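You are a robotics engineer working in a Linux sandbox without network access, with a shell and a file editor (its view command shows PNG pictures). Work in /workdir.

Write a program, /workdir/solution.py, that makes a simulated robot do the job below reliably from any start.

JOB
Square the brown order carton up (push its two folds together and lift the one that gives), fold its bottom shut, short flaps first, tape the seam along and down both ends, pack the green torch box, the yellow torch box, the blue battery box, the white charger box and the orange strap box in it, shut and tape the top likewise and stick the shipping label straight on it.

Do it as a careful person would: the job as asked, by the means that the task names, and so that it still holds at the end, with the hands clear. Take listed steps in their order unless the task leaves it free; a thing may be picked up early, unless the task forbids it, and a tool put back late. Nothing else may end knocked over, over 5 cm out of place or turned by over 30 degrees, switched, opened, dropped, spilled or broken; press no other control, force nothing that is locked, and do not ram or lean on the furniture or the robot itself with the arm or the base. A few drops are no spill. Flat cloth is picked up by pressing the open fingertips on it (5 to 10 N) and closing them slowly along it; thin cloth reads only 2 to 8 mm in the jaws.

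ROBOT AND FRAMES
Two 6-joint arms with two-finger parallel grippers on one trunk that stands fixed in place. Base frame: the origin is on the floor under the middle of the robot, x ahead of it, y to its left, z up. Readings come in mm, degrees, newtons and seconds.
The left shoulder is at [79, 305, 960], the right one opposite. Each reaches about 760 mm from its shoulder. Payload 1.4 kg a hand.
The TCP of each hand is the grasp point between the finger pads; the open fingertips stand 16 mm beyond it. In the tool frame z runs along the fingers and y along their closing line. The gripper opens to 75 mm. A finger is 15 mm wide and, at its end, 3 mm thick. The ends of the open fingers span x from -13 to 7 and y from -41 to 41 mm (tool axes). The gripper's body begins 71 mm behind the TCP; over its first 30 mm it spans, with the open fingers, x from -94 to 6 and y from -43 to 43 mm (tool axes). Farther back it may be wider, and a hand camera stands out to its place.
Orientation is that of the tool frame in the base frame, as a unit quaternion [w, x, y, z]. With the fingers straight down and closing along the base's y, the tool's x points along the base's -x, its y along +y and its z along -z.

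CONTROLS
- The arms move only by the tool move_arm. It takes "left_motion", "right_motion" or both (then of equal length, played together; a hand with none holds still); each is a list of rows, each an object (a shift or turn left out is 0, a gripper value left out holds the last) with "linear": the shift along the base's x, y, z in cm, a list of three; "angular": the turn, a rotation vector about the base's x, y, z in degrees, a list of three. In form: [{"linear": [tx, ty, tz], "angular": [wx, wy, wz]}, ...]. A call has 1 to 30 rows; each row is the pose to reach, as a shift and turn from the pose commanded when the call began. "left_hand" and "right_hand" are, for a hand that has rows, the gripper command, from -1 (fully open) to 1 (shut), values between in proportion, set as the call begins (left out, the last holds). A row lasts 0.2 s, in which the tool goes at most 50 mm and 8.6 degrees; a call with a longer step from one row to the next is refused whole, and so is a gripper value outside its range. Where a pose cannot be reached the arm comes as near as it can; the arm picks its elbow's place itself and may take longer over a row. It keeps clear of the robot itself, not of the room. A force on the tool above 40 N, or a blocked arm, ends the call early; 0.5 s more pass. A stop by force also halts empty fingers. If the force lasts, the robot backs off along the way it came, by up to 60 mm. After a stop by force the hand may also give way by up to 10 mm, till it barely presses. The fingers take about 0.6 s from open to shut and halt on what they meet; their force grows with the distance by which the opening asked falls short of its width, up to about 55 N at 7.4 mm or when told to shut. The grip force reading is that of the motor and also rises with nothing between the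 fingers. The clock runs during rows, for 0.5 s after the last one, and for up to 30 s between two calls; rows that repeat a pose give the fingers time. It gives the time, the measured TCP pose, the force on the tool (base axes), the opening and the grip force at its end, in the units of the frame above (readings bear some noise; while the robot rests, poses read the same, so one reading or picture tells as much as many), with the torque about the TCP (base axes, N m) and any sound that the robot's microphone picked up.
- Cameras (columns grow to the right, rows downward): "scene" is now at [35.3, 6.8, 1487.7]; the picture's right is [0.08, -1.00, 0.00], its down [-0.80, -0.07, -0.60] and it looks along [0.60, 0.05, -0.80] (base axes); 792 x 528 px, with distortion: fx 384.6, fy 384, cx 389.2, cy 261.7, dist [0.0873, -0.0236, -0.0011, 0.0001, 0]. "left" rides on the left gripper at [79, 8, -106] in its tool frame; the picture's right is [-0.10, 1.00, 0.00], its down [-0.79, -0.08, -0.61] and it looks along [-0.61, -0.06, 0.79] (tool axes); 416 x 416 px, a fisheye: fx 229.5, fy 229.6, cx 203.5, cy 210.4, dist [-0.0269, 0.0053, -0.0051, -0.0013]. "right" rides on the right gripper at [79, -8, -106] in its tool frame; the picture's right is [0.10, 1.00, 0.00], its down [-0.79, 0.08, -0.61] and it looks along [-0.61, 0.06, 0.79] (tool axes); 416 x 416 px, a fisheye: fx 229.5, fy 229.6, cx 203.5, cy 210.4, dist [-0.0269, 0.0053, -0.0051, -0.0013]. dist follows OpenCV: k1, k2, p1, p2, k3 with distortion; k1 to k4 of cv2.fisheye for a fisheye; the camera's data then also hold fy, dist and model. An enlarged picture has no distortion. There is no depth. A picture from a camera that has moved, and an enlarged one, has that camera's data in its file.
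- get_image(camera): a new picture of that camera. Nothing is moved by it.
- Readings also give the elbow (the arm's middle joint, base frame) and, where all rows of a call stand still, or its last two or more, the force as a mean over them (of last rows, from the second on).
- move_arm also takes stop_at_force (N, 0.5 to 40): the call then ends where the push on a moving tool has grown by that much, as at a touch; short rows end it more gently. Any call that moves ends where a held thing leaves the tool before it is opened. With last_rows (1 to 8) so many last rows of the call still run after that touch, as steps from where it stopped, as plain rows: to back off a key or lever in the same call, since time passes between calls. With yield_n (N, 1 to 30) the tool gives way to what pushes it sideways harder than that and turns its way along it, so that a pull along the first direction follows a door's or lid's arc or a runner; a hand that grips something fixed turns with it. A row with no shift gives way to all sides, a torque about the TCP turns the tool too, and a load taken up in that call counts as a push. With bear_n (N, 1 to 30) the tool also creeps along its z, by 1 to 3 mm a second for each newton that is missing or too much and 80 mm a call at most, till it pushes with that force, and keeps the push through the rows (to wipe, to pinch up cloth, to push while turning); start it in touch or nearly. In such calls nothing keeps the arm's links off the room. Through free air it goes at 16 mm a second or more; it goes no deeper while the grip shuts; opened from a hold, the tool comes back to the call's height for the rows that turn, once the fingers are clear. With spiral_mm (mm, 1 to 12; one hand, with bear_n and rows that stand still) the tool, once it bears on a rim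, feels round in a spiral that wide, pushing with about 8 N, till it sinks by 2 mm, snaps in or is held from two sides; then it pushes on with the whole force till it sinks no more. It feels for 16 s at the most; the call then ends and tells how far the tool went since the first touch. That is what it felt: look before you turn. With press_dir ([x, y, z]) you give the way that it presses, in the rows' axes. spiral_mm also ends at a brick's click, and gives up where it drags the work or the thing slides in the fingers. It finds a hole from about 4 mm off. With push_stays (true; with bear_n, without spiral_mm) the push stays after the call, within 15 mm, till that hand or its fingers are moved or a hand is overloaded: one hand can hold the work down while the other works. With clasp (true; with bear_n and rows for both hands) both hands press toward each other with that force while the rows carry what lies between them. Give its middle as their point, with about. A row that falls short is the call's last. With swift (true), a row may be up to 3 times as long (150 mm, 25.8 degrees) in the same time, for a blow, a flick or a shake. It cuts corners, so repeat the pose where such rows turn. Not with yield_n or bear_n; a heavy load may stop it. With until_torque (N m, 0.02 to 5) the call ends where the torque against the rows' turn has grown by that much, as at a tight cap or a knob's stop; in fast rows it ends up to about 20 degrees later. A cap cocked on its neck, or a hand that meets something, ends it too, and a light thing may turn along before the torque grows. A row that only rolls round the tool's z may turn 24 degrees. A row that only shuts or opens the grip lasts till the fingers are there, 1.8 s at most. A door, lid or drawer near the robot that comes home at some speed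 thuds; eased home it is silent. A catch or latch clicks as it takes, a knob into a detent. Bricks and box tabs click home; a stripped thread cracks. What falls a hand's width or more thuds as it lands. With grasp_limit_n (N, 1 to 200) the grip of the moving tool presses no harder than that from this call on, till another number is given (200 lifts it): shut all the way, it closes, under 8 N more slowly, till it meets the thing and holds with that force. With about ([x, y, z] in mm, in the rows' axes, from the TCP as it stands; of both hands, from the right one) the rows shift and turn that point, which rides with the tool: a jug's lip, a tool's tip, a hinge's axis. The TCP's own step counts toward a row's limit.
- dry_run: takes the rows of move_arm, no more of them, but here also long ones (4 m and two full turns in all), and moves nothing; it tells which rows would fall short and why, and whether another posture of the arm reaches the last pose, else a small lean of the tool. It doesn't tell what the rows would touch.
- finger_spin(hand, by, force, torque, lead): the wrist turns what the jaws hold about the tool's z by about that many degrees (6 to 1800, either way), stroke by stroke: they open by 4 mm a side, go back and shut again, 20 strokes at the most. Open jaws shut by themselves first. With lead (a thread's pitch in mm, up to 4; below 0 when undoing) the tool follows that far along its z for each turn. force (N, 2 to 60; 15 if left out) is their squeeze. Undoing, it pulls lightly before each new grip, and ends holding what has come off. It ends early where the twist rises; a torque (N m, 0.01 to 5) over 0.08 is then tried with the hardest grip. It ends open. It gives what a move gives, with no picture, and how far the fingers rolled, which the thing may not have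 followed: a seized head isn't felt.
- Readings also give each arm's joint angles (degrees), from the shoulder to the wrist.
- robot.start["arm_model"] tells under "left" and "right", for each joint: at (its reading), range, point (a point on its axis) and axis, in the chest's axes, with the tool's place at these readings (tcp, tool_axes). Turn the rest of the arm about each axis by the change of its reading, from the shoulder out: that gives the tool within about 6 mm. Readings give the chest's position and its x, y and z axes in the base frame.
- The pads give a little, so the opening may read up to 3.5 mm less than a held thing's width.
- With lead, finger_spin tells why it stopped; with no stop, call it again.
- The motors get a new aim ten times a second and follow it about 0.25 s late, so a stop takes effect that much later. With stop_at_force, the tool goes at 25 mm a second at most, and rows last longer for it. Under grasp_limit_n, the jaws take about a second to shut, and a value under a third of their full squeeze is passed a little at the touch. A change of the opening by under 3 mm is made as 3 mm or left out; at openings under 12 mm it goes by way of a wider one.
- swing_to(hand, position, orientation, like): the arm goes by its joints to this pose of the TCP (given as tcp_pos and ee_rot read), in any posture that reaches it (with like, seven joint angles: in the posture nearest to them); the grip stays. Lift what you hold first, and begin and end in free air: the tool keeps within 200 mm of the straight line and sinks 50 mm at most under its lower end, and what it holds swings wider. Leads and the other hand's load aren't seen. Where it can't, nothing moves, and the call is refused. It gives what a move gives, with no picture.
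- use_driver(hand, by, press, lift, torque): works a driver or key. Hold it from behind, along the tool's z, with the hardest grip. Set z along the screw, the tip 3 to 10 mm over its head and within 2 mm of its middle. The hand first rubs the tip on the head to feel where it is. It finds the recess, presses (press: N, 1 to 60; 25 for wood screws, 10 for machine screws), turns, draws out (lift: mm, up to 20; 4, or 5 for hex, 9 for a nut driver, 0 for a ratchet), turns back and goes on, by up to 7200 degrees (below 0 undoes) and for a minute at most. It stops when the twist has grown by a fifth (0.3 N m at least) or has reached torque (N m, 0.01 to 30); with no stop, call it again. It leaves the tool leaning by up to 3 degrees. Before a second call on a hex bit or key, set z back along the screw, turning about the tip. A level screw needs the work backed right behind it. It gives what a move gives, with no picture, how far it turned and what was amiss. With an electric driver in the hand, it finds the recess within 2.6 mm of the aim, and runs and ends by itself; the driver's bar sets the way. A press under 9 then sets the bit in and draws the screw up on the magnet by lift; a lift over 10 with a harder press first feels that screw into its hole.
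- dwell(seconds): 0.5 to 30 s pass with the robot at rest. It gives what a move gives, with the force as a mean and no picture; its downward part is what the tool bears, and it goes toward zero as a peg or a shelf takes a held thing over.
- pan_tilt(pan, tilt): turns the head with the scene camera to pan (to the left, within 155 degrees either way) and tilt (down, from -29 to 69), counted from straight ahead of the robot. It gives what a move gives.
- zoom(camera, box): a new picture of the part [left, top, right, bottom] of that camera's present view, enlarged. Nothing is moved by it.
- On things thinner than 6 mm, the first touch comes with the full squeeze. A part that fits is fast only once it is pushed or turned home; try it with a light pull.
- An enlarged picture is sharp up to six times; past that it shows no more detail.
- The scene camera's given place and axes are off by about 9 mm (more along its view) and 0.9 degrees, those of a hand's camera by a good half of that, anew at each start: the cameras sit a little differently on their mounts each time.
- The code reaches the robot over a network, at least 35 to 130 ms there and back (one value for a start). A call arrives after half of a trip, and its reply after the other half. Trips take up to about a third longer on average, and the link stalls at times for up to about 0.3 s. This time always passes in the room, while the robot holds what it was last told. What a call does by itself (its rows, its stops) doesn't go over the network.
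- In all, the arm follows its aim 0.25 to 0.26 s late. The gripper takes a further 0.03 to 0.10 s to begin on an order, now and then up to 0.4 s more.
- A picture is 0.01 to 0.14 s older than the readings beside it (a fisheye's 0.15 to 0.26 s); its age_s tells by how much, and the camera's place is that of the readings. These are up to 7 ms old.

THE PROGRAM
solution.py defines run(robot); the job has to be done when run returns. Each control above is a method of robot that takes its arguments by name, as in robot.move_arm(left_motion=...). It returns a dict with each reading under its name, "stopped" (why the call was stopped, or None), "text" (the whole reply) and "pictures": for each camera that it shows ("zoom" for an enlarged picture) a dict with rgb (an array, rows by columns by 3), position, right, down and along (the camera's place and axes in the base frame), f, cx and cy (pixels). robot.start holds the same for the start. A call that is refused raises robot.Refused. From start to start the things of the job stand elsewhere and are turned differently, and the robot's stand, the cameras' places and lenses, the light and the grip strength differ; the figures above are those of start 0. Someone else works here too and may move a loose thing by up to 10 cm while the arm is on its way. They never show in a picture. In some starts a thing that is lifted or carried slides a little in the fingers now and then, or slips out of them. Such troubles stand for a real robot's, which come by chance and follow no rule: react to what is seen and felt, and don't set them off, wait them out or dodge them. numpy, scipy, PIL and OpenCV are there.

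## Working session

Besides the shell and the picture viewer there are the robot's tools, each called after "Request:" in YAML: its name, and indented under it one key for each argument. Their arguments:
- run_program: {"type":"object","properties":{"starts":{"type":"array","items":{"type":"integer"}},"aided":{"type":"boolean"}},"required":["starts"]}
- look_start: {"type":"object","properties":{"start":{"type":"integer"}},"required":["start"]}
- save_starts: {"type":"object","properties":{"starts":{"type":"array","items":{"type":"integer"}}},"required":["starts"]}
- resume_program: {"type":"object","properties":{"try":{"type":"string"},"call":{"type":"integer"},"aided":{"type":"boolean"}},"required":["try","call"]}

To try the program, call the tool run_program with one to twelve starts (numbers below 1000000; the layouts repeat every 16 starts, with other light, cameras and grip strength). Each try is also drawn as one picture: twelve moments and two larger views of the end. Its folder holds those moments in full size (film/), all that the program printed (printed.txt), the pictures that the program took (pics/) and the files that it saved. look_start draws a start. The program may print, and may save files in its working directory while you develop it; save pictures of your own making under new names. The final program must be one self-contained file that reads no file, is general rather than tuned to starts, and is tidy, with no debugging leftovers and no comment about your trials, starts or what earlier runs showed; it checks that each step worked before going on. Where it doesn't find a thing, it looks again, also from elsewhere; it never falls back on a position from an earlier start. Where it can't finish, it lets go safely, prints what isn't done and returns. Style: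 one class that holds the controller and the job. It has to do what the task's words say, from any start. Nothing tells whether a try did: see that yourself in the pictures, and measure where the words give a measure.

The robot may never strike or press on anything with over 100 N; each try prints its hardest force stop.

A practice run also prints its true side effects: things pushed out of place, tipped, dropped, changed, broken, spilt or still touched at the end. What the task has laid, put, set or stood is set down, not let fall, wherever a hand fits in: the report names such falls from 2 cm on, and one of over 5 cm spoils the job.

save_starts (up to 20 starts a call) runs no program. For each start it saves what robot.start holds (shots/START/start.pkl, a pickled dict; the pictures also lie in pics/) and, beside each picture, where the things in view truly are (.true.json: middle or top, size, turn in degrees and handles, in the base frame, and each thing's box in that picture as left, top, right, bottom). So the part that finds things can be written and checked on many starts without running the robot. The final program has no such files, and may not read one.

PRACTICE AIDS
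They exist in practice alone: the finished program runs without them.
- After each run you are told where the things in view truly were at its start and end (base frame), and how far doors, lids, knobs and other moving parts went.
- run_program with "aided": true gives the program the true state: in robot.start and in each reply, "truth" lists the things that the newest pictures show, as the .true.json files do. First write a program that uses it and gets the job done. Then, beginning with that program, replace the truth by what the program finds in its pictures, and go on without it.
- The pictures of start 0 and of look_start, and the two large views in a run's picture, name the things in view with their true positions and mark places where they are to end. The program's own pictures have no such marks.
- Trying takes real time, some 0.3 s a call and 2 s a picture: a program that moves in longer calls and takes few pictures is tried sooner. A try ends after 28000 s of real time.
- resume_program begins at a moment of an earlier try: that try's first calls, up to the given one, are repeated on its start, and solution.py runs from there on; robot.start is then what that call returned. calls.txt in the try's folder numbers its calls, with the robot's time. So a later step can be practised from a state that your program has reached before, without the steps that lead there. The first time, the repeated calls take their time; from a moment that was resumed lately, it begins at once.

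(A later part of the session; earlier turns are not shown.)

```bash
cd /workdir; wc -l src/*.py; cat src/a_base.py
```

```text
  515 src/a_base.py
  173 src/b_motion.py
  217 src/c_sight.py
  170 src/d_carton.py
   80 src/d_flaps.py
  144 src/e_tape.py
   16 src/z_end.py
 1315 total
"""Sets up, packs, tapes and labels an order carton with two arms.

Lengths are in mm, angles in degrees and forces in N. Poses are 4 x 4 matrices in the base frame.
A solid is a (pose, half sizes) pair; beads are rows of (x, y, z, radius).
"""
import itertools

import cv2
import numpy as np
from scipy.optimize import least_squares, minimize
from scipy.spatial.transform import Rotation

X, Y, Z = np.eye(3)
TABLE = 740.0
BOARD_TOP = TABLE + 8.0

# The arms
HANDS = ('left', 'right')
SIDE = {'left': 1.0, 'right': -1.0}
OTHER = {'left': 'right', 'right': 'left'}
JOINT_LOW = np.array([-148.0, -88.0, 2.0, -88.0, 2.0, -118.0])
JOINT_HIGH = np.array([173.0, 118.0, 175.0, 88.0, 178.0, 118.0])
JOINT_STIFFNESS = np.array([80.0, 80.0, 80.0, 10.0, 10.0, 10.0])  # N m per radian
PARKED = np.array([-75.0, 0.0, 88.0, 80.0, 90.0, -20.0])
ALOFT = np.array([-25.0, -10.0, 55.0, 60.0, 90.0, 0.0])
WRIST_TO_TCP = np.array([44.0, 0.0, 166.3])
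FULL_OPENING = 75.0

# The carton, between its creases
LENGTH, WIDTH, DEPTH, FLAP, CARD = 250.0, 180.0, 96.5, 90.0, 3.5
OPEN, HALF_SHUT, SHUT = (0.0,) * 4, (55.0, 55.0, 85.0, 85.0), (90.0,) * 4  # angles of the near, far, left and right flap

GOODS = {'green': (172.0, 56.0, 56.0), 'yellow': (172.0, 56.0, 56.0), 'blue': (72.0, 40.0, 22.0),
         'white': (70.0, 40.0, 34.0), 'orange': (66.0, 36.0, 24.0)}
LABEL_SIZE = (114.0, 76.0)
LABEL_HEIGHT = BOARD_TOP + 75.0

# The tape gun, in a frame at its middle with x toward the roller and z up as it lies
GUN_HEIGHT = BOARD_TOP + 29.0
GUN_WEIGHT = 4.5
GUN_CENTROID = np.array([12.0, 0.0, 0.0])
ROLLER = np.array([141.5, -50.5, 0.0])
ROLLER_RADIUS = 12.0
HIGH_SLANT, LOW_SLANT = 14.0, 7.0  # grips for the carton standing on its flaps, and on its bottom

OUTLINE_GAIN = 8.0  # a drawn outline is a little fat: as if the flat carton were this much nearer

# Ranges of hue, saturation and brightness relative to the table top
COLOURS = {
    'brown': ((-9, 20), (0.29, 1.0), (-3, 3)),
    'red': ((-40, -8), (0.6, 9), (-3, 3)),
    'green': ((85, 150), (0.3, 9), (-3, 3)),
    'yellow': ((16, 45), (0.55, 9), (-3, 3)),
    'orange': ((-6, 16), (0.65, 9), (-3, 3)),
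    'blue': ((165, 215), (0.24, 0.6), (-0.7, 3)),
    'white': ((-999, 999), (-1, 0.27), (0.15, 3)),
    'dark': ((-999, 999), (-1, 0.4), (-9, -0.55)),
    'slate': ((140, 220), (0.06, 0.24), (-0.95, -0.05)),
}


# ---------------------------------------------------------------- geometry

def vec(*values):
    return np.array(values, float)


def unit(v):
    return np.asarray(v, float) / np.linalg.norm(v)


def rot(axis, degrees):
    """Rotation about an axis; an array of angles gives a stack of matrices."""
    skew = np.cross(np.eye(3), unit(axis))
    angle = np.radians(np.asarray(degrees, float))[..., None, None]
    return np.eye(3) + np.sin(angle) * skew + (1 - np.cos(angle)) * (skew @ skew)


def to_rotvec(R):
    return np.degrees(Rotation.from_matrix(R).as_rotvec())


def from_rotvec(v):
    return Rotation.from_rotvec(np.radians(v)).as_matrix()


def frame(z, x):
    """Rotation with the given z axis whose x axis is nearest to x."""
    z = unit(z)
    x = unit(x - z * np.dot(x, z))
    return np.column_stack([x, np.cross(z, x), z])


def pose(p=(0, 0, 0), R=np.eye(3)):
    p = np.asarray(p, float)
    T = np.zeros(np.broadcast_shapes(p.shape[:-1], R.shape[:-2]) + (4, 4))
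    T[..., :3, :3], T[..., :3, 3], T[..., 3, 3] = R, p, 1
    return T


def level(x, y, yaw, z=TABLE):
    return pose((x, y, z), rot(Z, yaw))


def heading(T):
    return np.degrees(np.arctan2(T[1, 0], T[0, 0]))


def wrap(angle, period=360):
    return (angle + period / 2) % period - period / 2


def inverse(T):
    return pose(-T[:3, :3].T @ T[:3, 3], T[:3, :3].T)


def apply(T, points):
    return np.asarray(points, float) @ T[:3, :3].T + T[:3, 3]


def shifted(T, shift):
    return pose(T[..., :3, 3] + shift, T[..., :3, :3])


def blend(A, B, share):
    turn = from_rotvec(share * to_rotvec(B[:3, :3] @ A[:3, :3].T))
    return pose(A[:3, 3] + share * (B[:3, 3] - A[:3, 3]), turn @ A[:3, :3])


def rows_between(A, B, step, turn):
    """How many rows of the given length it takes from one pose to another."""
    return max(np.linalg.norm(A[:3, 3] - B[:3, 3]) / step, np.linalg.norm(to_rotvec(B[:3, :3] @ A[:3, :3].T)) / turn)


def solid(T, centre, size):
    return T @ pose(centre), np.asarray(size, float) / 2


def corners(solids):
    signs = np.array(list(itertools.product((-1, 1), repeat=3)))
    return [apply(T, signs * half) for T, half in solids]


def strung(*capsules):
    """Beads along capsules, each given as (one end, other end, radius)."""
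    rows = []
    for a, b, radius in capsules:
        count = int(np.ceil(np.linalg.norm(np.subtract(b, a)) / max(radius, 12))) + 1
        rows.append(np.linspace((*a, radius), (*b, radius), count))
    return np.vstack(rows)


def placed(T, beads):
    centres = beads[:, :3] @ np.swapaxes(T[..., :3, :3], -1, -2) + T[..., None, :3, 3]
    return np.concatenate([centres, np.broadcast_to(beads[:, 3:], centres.shape[:-1] + (1,))], -1)


def gap_to_solids(beads, solids):
    """Least distance from each set of beads to the table and the solids."""
    gaps = beads[..., 2] - TABLE
    for T, half in solids:
        beyond = np.abs((beads[..., :3] - T[:3, 3]) @ T[:3, :3]) - half
        outside = np.maximum(beyond, 0)
        gaps = np.minimum(gaps, np.sqrt(np.einsum('...i,...i', outside, outside)) + np.minimum(beyond.max(-1), 0))
    return (gaps - beads[..., 3]).min(-1)


def gap_to_beads(beads, others):
    a, b = beads[..., :3], others[:, :3]
    squares = (a * a).sum(-1)[..., None] + (b * b).sum(-1) - 2 * a @ b.T
    return ((np.sqrt(np.maximum(squares, 0)) - others[:, 3]).min(-1) - beads[..., 3]).min(-1)


# ---------------------------------------------------------------- the arms

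DOWN = frame(-Z, -X)
LINK_BEADS = (strung(((0, 0, 0), (0, 0, 264), 38)),
              strung(((0, 0, 0), (-60, 0, 0), 42), ((-60, 0, 0), (-60, 0, 245), 38), ((-60, -15, 245), (-60, 15, 245), 36)),
              strung(((0, 0, 0), (0, 0, 74), 30), ((-65, 0, 74), (0, 0, 74), 33)))
UPPER_BEADS = len(LINK_BEADS[0]) + 4  # upper arm and elbow: these stay clear of the bench
TRUNK = solid(pose(), (-110, 0, 900), (280, 400, 1400))


def links(hand, q):
    """Frames of the upper arm, forearm, wrist link and tool for joint angles (or a stack of them)."""
    sign = -SIDE[hand]
    q = np.moveaxis(np.asarray(q, float), -1, 0)
    upper = pose((60, -300 * sign, 960), rot(Z, sign * q[0])) @ pose((20, 0, 0), rot(Y, q[1]))
    fore = upper @ pose((0, 0, 264), rot(Y, q[2]))
    wrist = fore @ pose((-60, 0, 245), rot(Y, q[3]))
    tool = wrist @ pose((0, 0, 74), rot(X, sign * (q[4] - 90)) @ rot(Z, sign * q[5])) @ pose(WRIST_TO_TCP)
    return upper, fore, wrist, tool


def forward(hand, q):
    return links(hand, q)[3]


def solve(hand, T):
    """Joint angles for a tool pose (or a stack), and their margin from the limits: negative where out of reach."""
    sign = -SIDE[hand]
    T = np.asarray(T)
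    R = T[..., :3, :3]
    wrist = T[..., :3, 3] - R @ WRIST_TO_TCP - (60, -300 * sign, 960)
    yaw = np.arctan2(wrist[..., 1], wrist[..., 0])
    M = rot(Z, -np.degrees(yaw)) @ R
    lean = -np.arcsin(np.clip(M[..., 1, 2], -1, 1))
    pitch = (np.arctan2(M[..., 0, 2], M[..., 2, 2]) + 1.2) % (2 * np.pi) - 1.2
    roll = np.arctan2(M[..., 1, 0], M[..., 1, 1])
    radius = np.hypot(wrist[..., 0], wrist[..., 1])
    out, up = radius - 20 - 74 * np.sin(pitch), wrist[..., 2] - 74 * np.cos(pitch)
    upper, fore, span = 264.0, np.hypot(60, 245), np.hypot(out, up)
    bend = np.arccos(np.clip((span ** 2 - upper ** 2 - fore ** 2) / (2 * upper * fore), -1, 1))
    shoulder = np.arctan2(out, up) - np.arctan2(fore * np.sin(bend), upper + fore * np.cos(bend))
    elbow = bend + np.arctan2(60, 245)
    q = np.degrees(np.stack([sign * yaw, shoulder, elbow, pitch - shoulder - elbow, np.pi / 2 + sign * lean, sign * roll], -1))
    margin = np.minimum(q - JOINT_LOW, JOINT_HIGH - q).min(-1)
    return q, np.minimum(np.minimum(margin, 0.7 * (upper + fore - span)), 0.5 * (radius - 30))


def jacobian(hand, q, point):
    """Joint torques (N m) per newton pushed at a point."""
    upper, fore, wrist, tool = links(hand, q)
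    sign, hub = -SIDE[hand], apply(wrist, (0, 0, 74))
    axes = [sign * Z, upper[:3, 1], upper[:3, 1], upper[:3, 1], sign * wrist[:3, 0], sign * tool[:3, 2]]
    pivots = [vec(60, -300 * sign, 960), upper[:3, 3], fore[:3, 3], wrist[:3, 3], hub, hub]
    return np.cross(axes, point - np.array(pivots)) / 1000


def loaded(hand, T, *pushes):
    """The pose to command so that the soft arm rests at T while it exerts each (force, point)."""
    q, margin = solve(hand, T)
    if margin < -5:
        return T
    torques = sum(jacobian(hand, q, point) @ force for force, point in pushes)
    return forward(hand, q + np.degrees(torques / JOINT_STIFFNESS))


def hand_beads(hand, opening):
    camera = (85, 8 * SIDE[hand], -118)
    parts = [((-44, 0, -170), (-44, 0, -95), 31), ((-20, -20, -80), (-20, 20, -80), 27), ((-68, -20, -80), (-68, 20, -80), 27),
             ((-90, 0, -112), (-90, 0, -112), 22), (camera, camera, 24), ((15, 0, -118), (55, 0, -118), 14)]
    for side in (1, -1):
        for back, z, out, radius in ((-72, -55, 10, 15), (-38, -33, 6, 12), (-20, -12, 3, 8), (0, 9, 1, 6)):
            y = side * (opening / 2 + out)
            parts.append(((back, y, z), (7 - radius, y, z), radius))
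    return strung(*parts)


def at_tip(tip, R, x=-3.0, y=0.0):
    """Tool pose that has the given point of its fingertips at tip."""
    return pose(tip - R @ vec(x, y, 16), R)


# ---------------------------------------------------------------- the things

def carton_solids(body, shear, upper, lower):
    """Walls and flaps. body is at the middle of the walls, with z along the tube and y along its length."""
    across, along = WIDTH / 2 * np.sin(np.radians(shear)), WIDTH / 2 * np.cos(np.radians(shear))
    walls = ((level(-across, along, 180, 0), LENGTH, DEPTH), (level(across, -along, 0, 0), LENGTH, DEPTH),
             (level(0, LENGTH / 2, shear, 0), WIDTH, DEPTH - 8), (level(0, -LENGTH / 2, shear + 180, 0), WIDTH, DEPTH - 8))
    solids = []
    for (wall, span, depth), up, down in zip(walls, upper, lower):
        wall = body @ wall @ pose((CARD / 2, 0, 0))
        solids.append(solid(wall, (0, 0, 0), (CARD, span + CARD, depth)))
        for end, angle in ((1, up), (-1, down)):
            hinge = wall @ pose((0, 0, end * depth / 2), rot(Y, -end * angle))
            solids.append(solid(hinge, (0, 0, end * FLAP / 2), (CARD, span - 3, FLAP)))
    return solids


def on_flap(angle, reach, off=5.0):
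    """How far inward and upward of its crease a point lies that is just off a flap's outer face."""
    sin, cos = np.sin(np.radians(angle)), np.cos(np.radians(angle))
    return reach * sin - off * cos, reach * cos + off * sin


def into_flap(angle, inward):
    return inward * np.cos(np.radians(angle)) - Z * np.sin(np.radians(angle))


def over_end(hand, tip, pitch, slew, roll=0.0, across=0.0):
    """A hand that points in over its end of the carton; tip lies `across` from its jaws' middle, toward the far side."""
    side = SIDE[hand]
    return at_tip(tip, rot(Z, side * slew) @ rot(X, side * pitch) @ rot(Y, roll) @ frame(-side * Y, -Z), 5, side * across)


def gun_on_seam(y, z, lean, slew, tilt):
    """The gun with its roller at (y, z), leaning ahead along the seam."""
    R = rot(Z, slew) @ rot(Y, tilt) @ rot(X, -lean) @ frame(-X, -Z)
    return pose(vec(0, y, z) - R @ ROLLER, R)


def handle_grip(slant=None):
    """The tool's pose in the gun's frame: the plain grip, or the reversed one for taping with the fingers at a slant."""
    return pose((-52, -17, -6), rot(Y, -15) @ DOWN if slant is None else rot(Y, slant) @ frame(-Z, X))


def gun_solids(G):
    return [solid(G, (35, 8.5, 0), (108, 62, 58)), solid(G, (35, 8.5, 0), (62, 108, 58)),
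            solid(G, (-87, -17, 0), (134, 26, 30)), solid(G, (115, -38, 0), (80, 50, 56))]


def gun_red_parts(G):
    angles = np.radians(np.arange(0, 360, 20))
    hub = np.column_stack([35 + 36 * np.cos(angles), 8.5 + 36 * np.sin(angles), np.full(len(angles), 27.0)])
    return [apply(G, hub)] + corners([solid(G, (-87, -17, 0), (130, 20, 26))])


GUN_BEADS = strung(((-140, -17, 0), (-20, -17, 0), 17), ((35, 8.5, 0), (35, 8.5, 0), 56), ((70, -30, 0), (118, -40, 0), 30),
                   ((141.5, -50.5, -15), (141.5, -50.5, 15), 13))


def box_layers(T, size, eye):
    """A printed box as seen from eye: the coloured part of its top, its dark bands, the coloured parts of its sides."""
    length, width, height = size
    eye = apply(inverse(T), eye)
    x, y, _ = np.sign(eye) * size / 2
    bands, sides = [solid(T, (0, -0.375 * width, height / 2), (length, width / 4, 0))], []
    if abs(eye[0]) > length / 2:
        sides.append(solid(T, (x, 0, 0), (0, width, height)))
    if abs(eye[1]) > width / 2:
        sides.append(solid(T, (0, y, height / 8), (length, 0, 0.75 * height)))
        bands.append(solid(T, (0, y, -0.375 * height), (length, 0, height / 4)))
    return [corners([solid(T, (0, width / 8, height / 2), (length, 0.75 * width, 0))]), corners(bands), corners(sides)]


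def sign_solid(foot):
    """The instruction card, which leans back from its foot."""
    return solid(foot @ pose(R=rot(Y, 35)), (0, 0, 150), (2, 424, 300))


# ---------------------------------------------------------------- pictures

def project(view, points):
    d = np.asarray(points, float) - view['position']
    x, y, z = d @ view['right'], d @ view['down'], d @ view['along']
    k = view.get('dist')
    if view.get('model') == 'fisheye':
        r = np.hypot(x, y) + 1e-9
        t = np.arctan2(r, z)
        scale = t * np.polyval([*k[::-1], 1], t * t) / r
        x, y = x * scale, y * scale
    else:
        x, y = x / np.maximum(z, 1), y / np.maximum(z, 1)
        if k is not None:
            r2 = np.minimum(x * x + y * y, 2.5)
            scale = 1 + r2 * (k[0] + r2 * (k[1] + r2 * k[4]))
            x, y = x * scale + 2 * k[2] * x * y + k[3] * (r2 + 2 * x * x), y * scale + k[2] * (r2 + 2 * y * y) + 2 * k[3] * x * y
    return np.stack([view['cx'] + view['f'] * x, view['cy'] + view.get('fy', view['f']) * y], -1)


def on_plane(view, pixels, height):
    """Where the rays through pixels meet a level plane."""
    axes = np.array([view['right'], view['down'], view['along']])
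    focus = vec(view['f'], view.get('fy', view['f']))
    slopes = (np.asarray(pixels, float) - (view['cx'], view['cy'])) / focus
    for _ in range(12):
        rays = np.concatenate([slopes, np.ones(slopes.shape[:-1] + (1,))], -1) @ axes
        slopes = slopes + (pixels - project(view, view['position'] + 100 * rays)) / focus
    return view['position'] + rays * ((height - view['position'][2]) / rays[..., 2])[..., None]


def remounted(view, error):
    """A view corrected by its camera's mounting error: a shift and a rotation vector in its own axes."""
    axes = np.column_stack([view['right'], view['down'], view['along']])
    right, down, along = (axes @ from_rotvec(error[3:])).T
    return dict(view, position=view['position'] + axes @ error[:3], right=right, down=down, along=along)


def halved(view):
    small = cv2.resize(view['rgb'], None, fx=0.5, fy=0.5, interpolation=cv2.INTER_AREA)
    return dict(view, rgb=small, f=view['f'] / 2, cx=view['cx'] / 2 - 0.25, cy=view['cy'] / 2 - 0.25)


def table_grid(step):
    xs, ys = np.meshgrid(np.arange(1000, 200, -step), np.arange(750, -650, -step), indexing='ij')
    return np.stack([xs, ys, np.full(xs.shape, TABLE + 6)], -1)


def sampled(view, image, points):
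    """An image's values at points in the room, and which of the points are in view."""
    pixels = project(view, points).astype(np.float32)
    rays = points - view['position']
    seen = (rays @ view['along'] > 0.5 * np.linalg.norm(rays, axis=-1)) & (pixels > 12).all(-1)
    seen &= (pixels < np.array(image.shape[1::-1]) - 12).all(-1)
    return cv2.remap(image, pixels[..., 0], pixels[..., 1], cv2.INTER_CUBIC, borderMode=cv2.BORDER_REPLICATE), seen


def mounting_error(views):
    """The head camera's mounting error that makes its views of the table agree with one another."""
    step, error = 1.5, np.zeros(6)
    grid, spread = table_grid(step), vec(6, 6, 9, 0.6, 0.6, 0.6)
    tracking = dict(winSize=(19, 19), maxLevel=2)

    def flattened(view):
        image, seen = sampled(view, cv2.cvtColor(view['rgb'], cv2.COLOR_RGB2GRAY).astype(np.float32), grid)
        image = np.log(cv2.GaussianBlur(image, (0, 0), 1.2).clip(0) + 10)
        image = np.clip(128 + 250 * (image - cv2.GaussianBlur(image, (0, 0), 10)), 0, 255).astype(np.uint8)
        return image, cv2.erode(seen.astype(np.uint8), np.ones((21, 21)))

    def residuals(error, matches):
        gaps = [on_plane(remounted(views[i], error), a, TABLE + 6) - on_plane(remounted(views[j], error), b, TABLE + 6)
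                for i, j, a, b in matches]
        return np.concatenate([0.5 * error / spread] + [gap[:, :2].ravel() for gap in gaps])

    for _ in range(2):
        now = [remounted(view, error) for view in views]
        flats, matches = [flattened(view) for view in now], []
        for i, j in itertools.combinations(range(len(views)), 2):
            here = cv2.goodFeaturesToTrack(flats[i][0], 400, 0.02, 8, mask=flats[i][1] & flats[j][1])
            if here is None:
                continue
            there, found, _ = cv2.calcOpticalFlowPyrLK(flats[i][0], flats[j][0], here, None, **tracking)
            back, found_back, _ = cv2.calcOpticalFlowPyrLK(flats[j][0], flats[i][0], there, None, **tracking)
            good = (found & found_back)[:, 0].astype(bool) & (np.linalg.norm(back - here, axis=-1)[:, 0] < 0.4)
            a, b = (grid[0, 0] - step * np.pad(cells[good, 0, ::-1], ((0, 0), (0, 1))) for cells in (here, there))
            matches.append((i, j, project(now[i], a), project(now[j], b)))
        for scale in (2, 0.5):
            error = least_squares(residuals, error, loss='cauchy', f_scale=scale, x_scale=spread, args=(matches,)).x
    return error


def chroma(view):
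    """Per pixel: red against blue, green against both, and brightness, all logarithmic."""
    red, green, blue = np.moveaxis(np.log(view['rgb'].astype(np.float32) + 4), -1, 0)
    return np.dstack([red - blue, green - (red + blue) / 2, (red + green + blue) / 3])


def table_tint(view):
    """The commonest greyish chroma on the table plane."""
    values, seen = sampled(view, cv2.blur(chroma(view), (3, 3)), table_grid(8.0)[:-15])
    values = values[seen & (np.abs(values[..., 0]) < 0.35) & (np.abs(values[..., 1]) < 0.12) & (values[..., 2] > 4.3)]
    trials = np.arange(-0.35, 0.35, 0.005)
    near = np.abs(values[:, :1] - trials) < 0.025
    return np.median(values[near[:, near.sum(0).argmax()], :2], 0)


def tones(view, tint):
    """Hue, saturation and brightness of each pixel, relative to the table top near it."""
    warm, green, light = np.moveaxis(cv2.GaussianBlur(chroma(view), (0, 0), 0.6), -1, 0)
    warm, green = warm - tint[0], green - tint[1]
    saturation = np.hypot(warm, green)
    table = cv2.erode(((saturation < 0.055) & (light > 4.2)).astype(np.float32), np.ones((3, 3)))
    light = light - np.median(light[table > 0] if table.mean() > 0.02 else light)
    total, weight = (cv2.GaussianBlur(image, (0, 0), 35) for image in (light * table, table))
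    return (np.degrees(np.arctan2(green, warm)) + 90) % 360 - 90, saturation, light - total / (weight + 0.003)


def likeness(view, colour):
    """Per pixel: 1 where it has the colour, -1 where it has another, 0 where that can't be told."""
    _, saturation, light = view['tones']
    score = np.ones_like(light)
    for values, (low, high), soft in zip(view['tones'], COLOURS[colour], (3, min(0.12, abs(COLOURS[colour][1][0]) / 2), 0.1)):
        score = np.minimum(score, np.minimum(values - low, high - values) / soft)
    score = score.clip(-1, 1)
    if colour == 'slate':
        score[(score < 0) & ((saturation > 0.1) | (light < -0.7) | (light > 0.25))] = 0
    elif colour not in ('brown', 'red'):
        score = cv2.morphologyEx(score, cv2.MORPH_CLOSE, np.ones((view['print'],) * 2))
    return score * view['unhidden']


def coloured(colour):
    return lambda view: [likeness(view, colour)]


def box_scores(view, colour):
    """Scores for the layers of box_layers."""
    score, dark, pale = likeness(view, colour), likeness(view, 'dark'), likeness(view, 'white').clip(0)
    shaded = -0.3 * dark - 0.4 * pale if colour == 'white' else 0.7 * score.clip(0)
    return [np.maximum(score, 0.5 * (dark.clip(0) + pale - 1.2)), 0.5 * (dark.clip(0) - score.clip(0)), shaded]


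def outline(view, parts):
    """The picture's area that convex parts, each given by its points, cover together."""
    cover = np.zeros(view['rgb'].shape[:2], np.uint8)
    for points in parts:
        hull = cv2.convexHull(np.round(16 * project(view, points).clip(-2000, 3000)).astype(np.int32))
        cv2.fillConvexPoly(cover, hull, 255, cv2.LINE_AA, 4)
    return cover


def agreement(view, scores, layers):
    """How well a model fits: 1 if its colour fills its first layer and nothing around it, 0 or less if it doesn't."""
    insides = [outline(view, parts) > 127 for parts in layers]
    whole = np.any(insides, 0).astype(np.uint8)
    ring = cv2.dilate(whole, np.ones((11, 11))) > cv2.dilate(whole, np.ones((5, 5)))
    values = scores[0][insides[0]]
    return 1.15 * values.sum() / (np.abs(values).sum() + 0.15 * len(values) + 1) - 2 * scores[0][ring].clip(0).sum() / (ring.sum() + 1)


def covered(view, scores, layers):
    return sum(outline(view, parts).ravel() @ score.ravel() for parts, score in zip(layers, scores)) / 255


def fitted(view, scores, model, guess, steps, rounds=2):
    """The parameters near guess at which the layers of model(*parameters) cover the best-scoring pixels."""
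    steps, move = np.asarray(steps, float), np.zeros(len(steps))
    for size in (1.0, -0.4)[:rounds]:
        simplex = move + size * np.vstack([np.zeros(len(steps)), np.eye(len(steps))])
        move = minimize(lambda move: 0.5 * move @ move - covered(view, scores, model(*(guess + move * steps))), move,
                        method='Nelder-Mead', options=dict(initial_simplex=simplex, xatol=0.03, fatol=1e9, maxfev=500)).x
    return guess + move * steps


def patches(view, score, height, size):
    """Middles of the largest patches of a colour over the table, joined across gaps of a given size."""
    joined = cv2.morphologyEx((score > 0.3).astype(np.uint8), cv2.MORPH_CLOSE, np.ones((size, size)))
    _, _, stats, middles = cv2.connectedComponentsWithStats(joined)
    order = 1 + np.argsort(-stats[1:, cv2.CC_STAT_AREA])
    points = on_plane(view, middles[order[stats[order, cv2.CC_STAT_AREA] > 25]], height)
    return points[(points[:, 0] > 120) & (points[:, 0] < 1000) & (np.abs(points[:, 1]) < 800)][:10]
```

```bash
cd /workdir; cat src/b_motion.py src/c_sight.py
```

```text
class CartonPacker:
    """The controller and the job. A step that goes wrong raises RuntimeError."""

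    def __init__(self, robot):
        self.robot = robot
        self.reading = dict(robot.start)
        self.aim = {hand: self.tool(hand) for hand in HANDS}
        self.opening = {hand: FULL_OPENING for hand in HANDS}
        self.load = {hand: None for hand in HANDS}  # beads of what each hand carries, in its tool frame
        self.sounds = []
        self.random = np.random.default_rng(0)
        self.head = None
        self.mount = np.zeros(6)
        self.tint = {}
        self.solids = {'trunk': [TRUNK]}
        self.poses = {}
        self.gun_grip = None  # the right tool's pose in the gun's frame
        self.place = None  # the carton's x, y and yaw
        self.lying = True
        self.shear = 2.0  # angle between its walls
        self.upper = self.lower = OPEN  # its flaps that face up (or the robot), and the others

    # ------------------------------------------------------------ moving

    def call(self, control, **arguments):
        try:
            reply = getattr(self.robot, control)(**arguments)
        except self.robot.Refused as refusal:
            raise RuntimeError(f'{control} was refused: {refusal}') from None
        self.reading.update(reply)
        self.sounds += (reply.get('heard') or '').split(', ')
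        return reply

    def tool(self, hand):
        w, x, y, z = self.reading[hand + '_ee_rot']
        return pose(self.reading[hand + '_tcp_pos'], Rotation.from_quat([x, y, z, w]).as_matrix())

    def width(self, hand):
        return self.reading[hand + '_grip_width']

    def lag(self, hand, point=(0, 0, 16)):
        """How far a point of the tool stays behind its commanded place."""
        return apply(self.aim[hand], point) - apply(self.tool(hand), point)

    def play(self, rows, grip=None):
        """Run rows of poses, given by hand, with the grippers set to the given openings."""
        count = len(next(iter(rows.values())))
        self.opening.update(grip or {})
        for first in range(0, count, 30):
            arguments = {hand + '_hand': float(1 - 2 * opening / FULL_OPENING) for hand, opening in (grip or {}).items()}
            for hand, poses in rows.items():
                A = self.aim[hand]
                arguments[hand + '_motion'] = [
                    {'linear': ((T[:3, 3] - A[:3, 3]) / 10).tolist(), 'angular': to_rotvec(T[:3, :3] @ A[:3, :3].T).tolist()}
                    for T in poses[first:first + 30]]
            reply = self.call('move_arm', **arguments)
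            trouble = reply['stopped'] or next((key for key in reply if 'out of reach' in key), None)
            if trouble:
                before, self.aim = self.aim, {hand: self.tool(hand) for hand in HANDS}
                if 'left the tool' not in trouble or any(self.load[hand] is not None for hand in rows):
                    raise RuntimeError(trouble)
                # Nothing was meant to be held: the fingers only came free of something they touched.
                lags = sum(np.linalg.norm(np.array(poses[first:first + 30])[:, :3, 3] - self.aim[hand][:3, 3], axis=1)
                           for hand, poses in rows.items())
                rest = {hand: list(poses[first + lags.argmin():]) for hand, poses in rows.items()}
                return self.go(**{**before, **rest}, rest=0)
            self.aim = {**self.aim, **{hand: poses[first:first + 30][-1] for hand, poses in rows.items()}}

    def go(self, left=None, right=None, step=35.0, turn=7.0, rest=1, grip=None):
        """Move straight through one pose or a list of poses for each hand; step and turn limit a row."""
        ways = {hand: way if isinstance(way, list) else [way] for hand, way in zip(HANDS, (left, right)) if way is not None}
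        rows, at = {hand: [] for hand in ways}, self.aim
        for index in range(max(map(len, ways.values()))):
            to = {hand: way[min(index, len(way) - 1)] for hand, way in ways.items()}
            count = max(1, int(np.ceil(max(rows_between(at[hand], to[hand], step, turn) for hand in ways) - 1e-6)))
            for hand in ways:
                rows[hand] += [blend(at[hand], to[hand], (row + 1) / count) for row in range(count)]
            at = to
        self.play({hand: poses + poses[-1:] * rest for hand, poses in rows.items()}, grip)

    def go_both(self, pairs, **options):
        self.go(*([pair[hand] for pair in pairs] for hand in HANDS), **options)

    def grip(self, hand, opening, rest=4):
        self.play({hand: [self.aim[hand]] * rest}, {hand: opening})

    def feel_down(self, poses):
        """Lower the hands bit by bit about the given poses until they touch. Returns how much higher each one did."""
        self.go(**{hand: shifted(T, 9 * Z) for hand, T in poses.items()}, step=12, rest=3)
        sag = {hand: self.lag(hand)[2] for hand in poses}
        for height in range(6, -13, -3):
            free = [hand for hand in poses if self.lag(hand)[2] > sag[hand] - 2.5]
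            if free:
                self.go(**{hand: shifted(poses[hand], height * Z) for hand in free}, rest=2)
        return {hand: Z * (self.tool(hand) - T)[2, 3] for hand, T in poses.items()}

    def beads(self, hand, q=None, opening=None):
        """An arm with its hand and load as beads, at joint angles (or a stack of them)."""
        q = solve(hand, self.aim[hand])[0] if q is None else q
        parts = hand_beads(hand, max(self.opening[hand], self.width(hand)) if opening is None else opening)
        if self.load[hand] is not None:
            parts = np.vstack([parts, self.load[hand]])
        return np.concatenate([placed(T, beads) for T, beads in zip(links(hand, q), (*LINK_BEADS, parts))], -2)

    def obstacles(self, *ignored):
        return [part for name, parts in self.solids.items() if name not in ignored for part in parts]

    def room(self, hand, poses, obstacles, opening=None):
        """Clearance from the obstacles at each pose, cut down where a joint is near its limit."""
        q, margin = solve(hand, poses)
        return np.minimum(gap_to_solids(self.beads(hand, q, opening)[..., UPPER_BEADS:, :], obstacles), 4 * margin - 8)

    def route(self, hand, goal, opening):
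        """Joint angles along a smooth way to goal that keeps clear of all that is known and of the other arm."""
        start = solve(hand, self.aim[hand])[0]
        obstacles, other = self.obstacles(), self.beads(OTHER[hand])
        coarse, fine = (0.5 - 0.5 * np.cos(np.linspace(0, np.pi, count)) for count in (28, 161))

        def way(bends, t):
            t = t[:, None]
            q = start + (goal - start) * t + 3 * t * (1 - t) * ((1 - t) * bends[..., None, :6] + t * bends[..., None, 6:])
            return q.clip(np.minimum(JOINT_LOW + 4, np.minimum(start, goal)), np.maximum(JOINT_HIGH - 4, np.maximum(start, goal)))

        def gaps(q):
            beads = self.beads(hand, q, max(opening, self.width(hand)))
            solved, margin = solve(hand, forward(hand, q))
            unsound = (np.abs(solved - q).max(-1) > 1) | (margin < 0)
            return np.minimum(gap_to_solids(beads[..., UPPER_BEADS:, :], obstacles), gap_to_beads(beads, other) - 20) - 60 * unsound

        ends = gaps(np.array([start, goal]))
        wanted = np.minimum(40, np.minimum(ends[0] + 120 * coarse, ends[1] + 120 * (1 - coarse)))

        def lacks(bends):
            return np.concatenate([(wanted - gaps(way(bends, coarse))).clip(0), 0.12 * bends], -1)

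        def slopes(bends):
            values = lacks(bends + np.vstack([np.zeros(12), np.eye(12)]))
            return (values[1:] - values[0]).T

        best, best_lack = np.zeros(12), np.inf
        for attempt in range(6):
            trials = 12.0 * attempt * self.random.normal(size=(40 if attempt else 1, 12))
            bends = trials[(lacks(trials) ** 2).sum(1).argmin()]
            bends = least_squares(lambda change: lacks(bends + change), np.zeros(12), lambda change: slopes(bends + change),
                                  x_scale=15, max_nfev=14, ftol=0.01).x + bends
            lack = lacks(bends)[:-12].max()
            if lack < best_lack:
                best, best_lack = bends, lack
            if best_lack < 8 + 3 * attempt:
                break
        if gaps(way(best, fine)).min() < min(ends.min() - 5, 5):
            raise RuntimeError(f'the {hand} arm has no free way')
        return way(best, fine)

    def travel(self, left=None, right=None, grip=None, step=38.0):
        """Take one arm after the other through free air to a pose, or to joint angles."""
        for hand, goal in zip(HANDS, (left, right)):
            if goal is None:
                continue
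            if goal.ndim == 2:
                goal, margin = solve(hand, goal)
                if margin < 0:
                    raise RuntimeError(f'the {hand} arm does not reach that far')
            opening = (grip or {}).get(hand, self.opening[hand])
            poses = forward(hand, self.route(hand, goal, opening))
            done = np.cumsum([0] + [rows_between(A, B, step, step / 5.5) for A, B in zip(poses, poses[1:])])
            if done[-1] > 0.02 or opening != self.opening[hand]:
                rows = list(poses[np.searchsorted(done, np.linspace(0, done[-1], int(done[-1]) + 2)[1:-1])]) + [poses[-1]]
                self.go(**{hand: rows}, step=48, turn=8.4, grip={hand: opening} if grip and hand in grip else None)

    def park(self, *hands):
        self.travel(**{hand: PARKED for hand in hands or HANDS})

    # ------------------------------------------------------------ seeing

    def prepared(self, view, camera):
        """A view with its colours worked out and the robot's own parts masked."""
        if camera not in self.tint:
            self.tint[camera] = table_tint(view)
        hidden = np.zeros(view['rgb'].shape[:2], np.uint8)
        for hand in set(HANDS) - {camera}:
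            beads = self.beads(hand, solve(hand, self.tool(hand))[0], self.width(hand))
            depths = (beads[:, :3] - view['position']) @ view['along']
            beads, depths = beads[depths > 60], depths[depths > 60]
            for pixel, radius in zip(project(view, beads[:, :3]), view['f'] * (1.15 * beads[:, 3] + 11) / depths):
                cv2.circle(hidden, tuple(int(value) for value in pixel.clip(-9000, 9000)), int(radius), 1, -1)
        letters = 3 if view['f'] < 600 else 5  # pixels across printed strokes
        return dict(view, tones=tones(view, self.tint[camera]), unhidden=1 - hidden.astype(np.float32), print=letters)

    def overview(self):
        """The head's whole view, with what lies beyond the table masked."""
        view = remounted(self.call('get_image', camera='scene')['pictures']['scene'], self.mount)
        self.head = dict(view, size=view['rgb'].shape[1::-1], rgb=None)
        view = self.prepared(view, 'scene')
        tiles = [vec(x, y, TABLE) + corners([solid(pose(), (0, 0, 0), (130, 200, 0))])[0]
                 for x in range(215, 1020, 130) for y in range(-700, 701, 200)]
        view['unhidden'] *= outline(view, tiles) > 0
        return view

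    def close_up(self, point, radius):
        """An enlarged view from the head of what lies within radius of a point."""
        size = np.array(self.head['size'])
        half = radius * self.head['f'] / np.dot(point - self.head['position'], self.head['along'])
        half = np.clip(half, size[1] / 12, size[1] / 2) * size / size[1]
        middle = np.clip(project(self.head, point), half, size - half)
        box = [int(value) for value in (*(middle - half), *(middle + half))]
        view = self.call('zoom', camera='scene', box=box)['pictures']['zoom']
        return self.prepared(halved(remounted(view, self.mount)), 'scene')

    def calibrate(self):
        views = []
        for pan, tilt in ((-45, 66), (-30, 35), (30, 35), (45, 66), (0, 68), (0, 53)):
            self.call('pan_tilt', pan=pan, tilt=tilt)
            views.append(self.call('get_image', camera='scene')['pictures']['scene'])
        self.mount = mounting_error(views)

    def search(self, view, scores, model, height, yaws, joined=5):
        """The places (x, y, yaw) at which a model fits patches of its colour, the best first."""
        def cover(place):
            return covered(view, scores, model(*place))

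        def fit(place):
            return agreement(view, scores, model(*place))

        def centred(point, yaw):
            moments = cv2.moments(outline(view, sum(model(*point[:2], yaw)[::2], [])) * view['unhidden'])
            middle = on_plane(view, vec(moments['m10'], moments['m01']) / (moments['m00'] + 1), height)
            return vec(*(2 * point - middle)[:2], yaw)

        points = patches(view, scores[0], height, joined)
        behind, beside, _ = apply(inverse(self.poses['card']), points).T
        groups = [sorted((centred(point, yaw) for yaw in yaws), key=cover)[-4:] for point in points[(behind < 0) | (abs(beside) > 260)]]
        found = [max((fitted(view, scores, model, trial, (12, 12, 8), rounds=1) for trial in group), key=cover)
                 for group in sorted(groups, key=lambda group: fit(group[-1]))[-5:]]
        return sorted((place for place in found if fit(place) > 0), key=fit, reverse=True)

    def locate(self, name, scoring, model, height, radius, yaws, guess=None, joined=5, good=0.6, around=None):
        """A thing's place (x, y, yaw) and a view of it. It is sought at guess, around a point, all over, then with the head turned."""
        def guesses():
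            if guess is not None:
                yield guess
            for point in (guess, around):
                if point is not None:
                    view = self.close_up(vec(*point[:2], height), radius + 170)
                    yield from self.search(view, scoring(view), model, height, yaws, joined)[:2]
            for pan in (0, 30, -30):
                if pan:
                    self.call('pan_tilt', pan=pan, tilt=50)
                view = self.overview()
                if pan:
                    self.call('pan_tilt', pan=0, tilt=53)
                    self.overview()
                yield from self.search(view, scoring(view), model, height, yaws, joined)[:3]

        for trial in guesses():
            near = self.close_up(vec(*trial[:2], height), radius)
            scores = scoring(near)
            if guess is not None and covered(near, [near['unhidden']], model(*guess)[:1]) < 0.25 * outline(near, model(*guess)[0]).sum() / 255:
                if trial is guess and covered(near, scores[:1], model(*guess)) > -20:
                    return guess, near
            turns = (0, 180) if len(scores) > 1 else (0,)
            place = max((fitted(near, scores, model, trial + (0, 0, turn), (8, 8, 4)) for turn in turns),
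                        key=lambda place: covered(near, scores, model(*place)))
            if agreement(near, scores, model(*place)) > good:
                return place, near
        raise RuntimeError(f'the {name} is not to be seen')

    def known_place(self, name):
        return vec(*self.poses[name][:2, 3], heading(self.poses[name])) if name in self.poses else None

    def body(self, place=None, shear=None):
        """Frame at the middle of the carton's walls, with z toward its upper (or near) end."""
        place = self.place if place is None else place
        if self.lying:
            rise = CARD + WIDTH / 2 * np.sin(np.radians(self.shear if shear is None else shear))
            return level(*place, TABLE + rise) @ pose(R=rot(Y, -90))
        return level(*place, TABLE + DEPTH / 2 + (FLAP if self.lower == OPEN else CARD / 2))

    def carton_at(self, place=None, shear=None, upper=None):
        return carton_solids(self.body(place, shear), self.shear if shear is None else shear,
                             self.upper if upper is None else upper, self.lower)

    def set_carton(self, place=None, **state):
        self.place = self.place if place is None else np.array(place, float)
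        vars(self).update(state)
        self.solids['carton'] = self.carton_at()

    def see_carton(self):
        """The carton's place, and the angle between its walls as long as that can change."""
        def model(x, y, yaw, shear=self.shear):
            return [corners(self.carton_at((x, y, yaw), shear))]

        def scoring(view):
            flaps = corners([solid(self.rim(), (15, 0, 55), (WIDTH + 50, LENGTH + 50, 110))]) if self.upper == HALF_SHUT else []
            return [likeness(view, 'brown') * (outline(view, flaps) == 0)]

        (x, y, yaw), view = self.locate('carton', scoring, model, self.body((0, 0, 0))[2, 3], 260, range(-45, 46, 15), self.place)
        place = vec(x, y, wrap(yaw, 180))
        if self.shear > 45 and self.upper == self.lower == OPEN:
            *place, self.shear = fitted(view, scoring(view), model, vec(*place, self.shear), (5, 5, 2, 4))
        self.set_carton(place)
        return view

    def see_tube(self):
        """The lying carton's place and the angle between its walls."""
        view = self.close_up(vec(*self.place[:2], TABLE + 70), 290)
        scores = [likeness(view, 'brown')]

        def model(x, y, yaw, shear):
            return [corners(self.carton_at((x, y, yaw), np.clip(shear, 2, 135)))]

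        x, y, _ = next(iter(patches(view, scores[0], TABLE + 70, 5)), (*self.place[:2], 0))
        found = [fitted(view, scores, model, vec(x, y, self.place[2], shear), (12, 12, 5, 12)) for shear in (5, 50, 90)]
        best = max(found, key=lambda parameters: agreement(view, scores, model(*parameters)))
        self.set_carton(best[:3], shear=float(np.clip(best[3], 2, 135)))
        if agreement(view, scores, model(*best)) < 0.6:
            self.see_carton()

    def see_gun(self):
        place, _ = self.locate('tape gun', coloured('red'), lambda *place: [gun_red_parts(level(*place, GUN_HEIGHT))], GUN_HEIGHT + 20,
                            190, range(0, 360, 15), self.known_place('gun'), joined=25)
        self.set_gun(level(*place, GUN_HEIGHT))

    def set_gun(self, G):
        self.poses['gun'], self.solids['gun'] = G, gun_solids(G)

    def see_label(self):
        def model(*place):
            return [corners([solid(level(*place, LABEL_HEIGHT), (0, 0, 0), (*LABEL_SIZE, 0))])]

        (x, y, yaw), _ = self.locate('label', coloured('white'), model, LABEL_HEIGHT, 110, range(-45, 46, 15), self.known_place('label'))
        label = self.poses['label'] = level(x, y, wrap(yaw, 180), LABEL_HEIGHT)
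        self.solids['feeder'] = [solid(label, (26, 0, -38), (114, 116, 76)), solid(label, (0, 0, 0), (*LABEL_SIZE, 2))]

    def see_box(self, colour):
        size = np.array(GOODS[colour])
        height = BOARD_TOP + size[2] / 2
        others = [self.poses[name][:3, 3] for name in GOODS if name in self.poses]
        place, _ = self.locate(colour + ' box', lambda view: box_scores(view, colour),
                            lambda *place: box_layers(level(*place, height), size, self.head['position']), height, size[0] / 2 + 50,
                            range(0, 360, 20), self.known_place(colour), good=0.45, around=others[-1] if others else None)
        self.poses[colour] = level(*place, height)
        self.solids[colour] = [solid(self.poses[colour], (0, 0, 0), size)]

    def see_card(self):
        def model(*place):
            return [corners([sign_solid(level(*place))])]

        view = self.overview()
        white = [cv2.morphologyEx(likeness(view, 'white'), cv2.MORPH_CLOSE, np.ones((25, 25))) * view['unhidden']]
        trial = max((vec(x, y, 0) for x in range(500, 900, 40) for y in range(-200, 350, 50)), key=lambda place: covered(view, white, model(*place)))
        self.poses['card'] = level(*fitted(view, white, model, trial, (20, 20, 4)))
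        self.solids['card'] = [sign_solid(self.poses['card'])]

    def see_scale(self):
        """Correct the head camera's place along its view by the known size of the flat carton."""
        def model(x, y, yaw, nearer):
            return [[part - nearer * view['along'] * (0, 0, 1) for part in corners(self.carton_at((x, y, yaw)))]]

        view = self.see_carton()
        nearer = fitted(view, [likeness(view, 'brown')], model, vec(*self.place, -OUTLINE_GAIN), (3, 3, 1, 8))[3]
        self.mount[2] += np.clip(nearer + OUTLINE_GAIN, -20, 20)
        self.overview()
        self.see_carton()

    def see_boards(self):
        """The two boards, each of which lies under some of the things."""
        goods = np.mean([self.poses[colour][:2, 3] for colour in GOODS], 0)
        tools = (self.poses['label'][:2, 3] + 2 * self.poses['gun'][:2, 3]) / 3
        for name, size, middle, yaw in (('order board', (210, 320, 8), goods, heading(self.poses['green'])),
                                        ('tools board', (340, 270, 8), tools, heading(self.poses['label']))):
            def model(*place, size=size):
                return [corners([solid(level(*place), (0, 0, 4), size)])]

            near = self.close_up(vec(*middle, TABLE), 260)
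            self.poses[name] = level(*fitted(near, [likeness(near, 'slate')], model, vec(*middle, yaw), (25, 25, 4)))
            self.solids[name] = [solid(self.poses[name], (0, 0, 4), size)]

    def survey(self):
        self.travel(PARKED, PARKED, grip={'left': 0, 'right': 0})
        self.calibrate()
        self.see_card()
        self.see_scale()
        self.see_gun()
        self.poses['gun home'] = self.poses['gun']
        self.see_label()
        for colour in GOODS:
            self.see_box(colour)
        self.see_boards()
```

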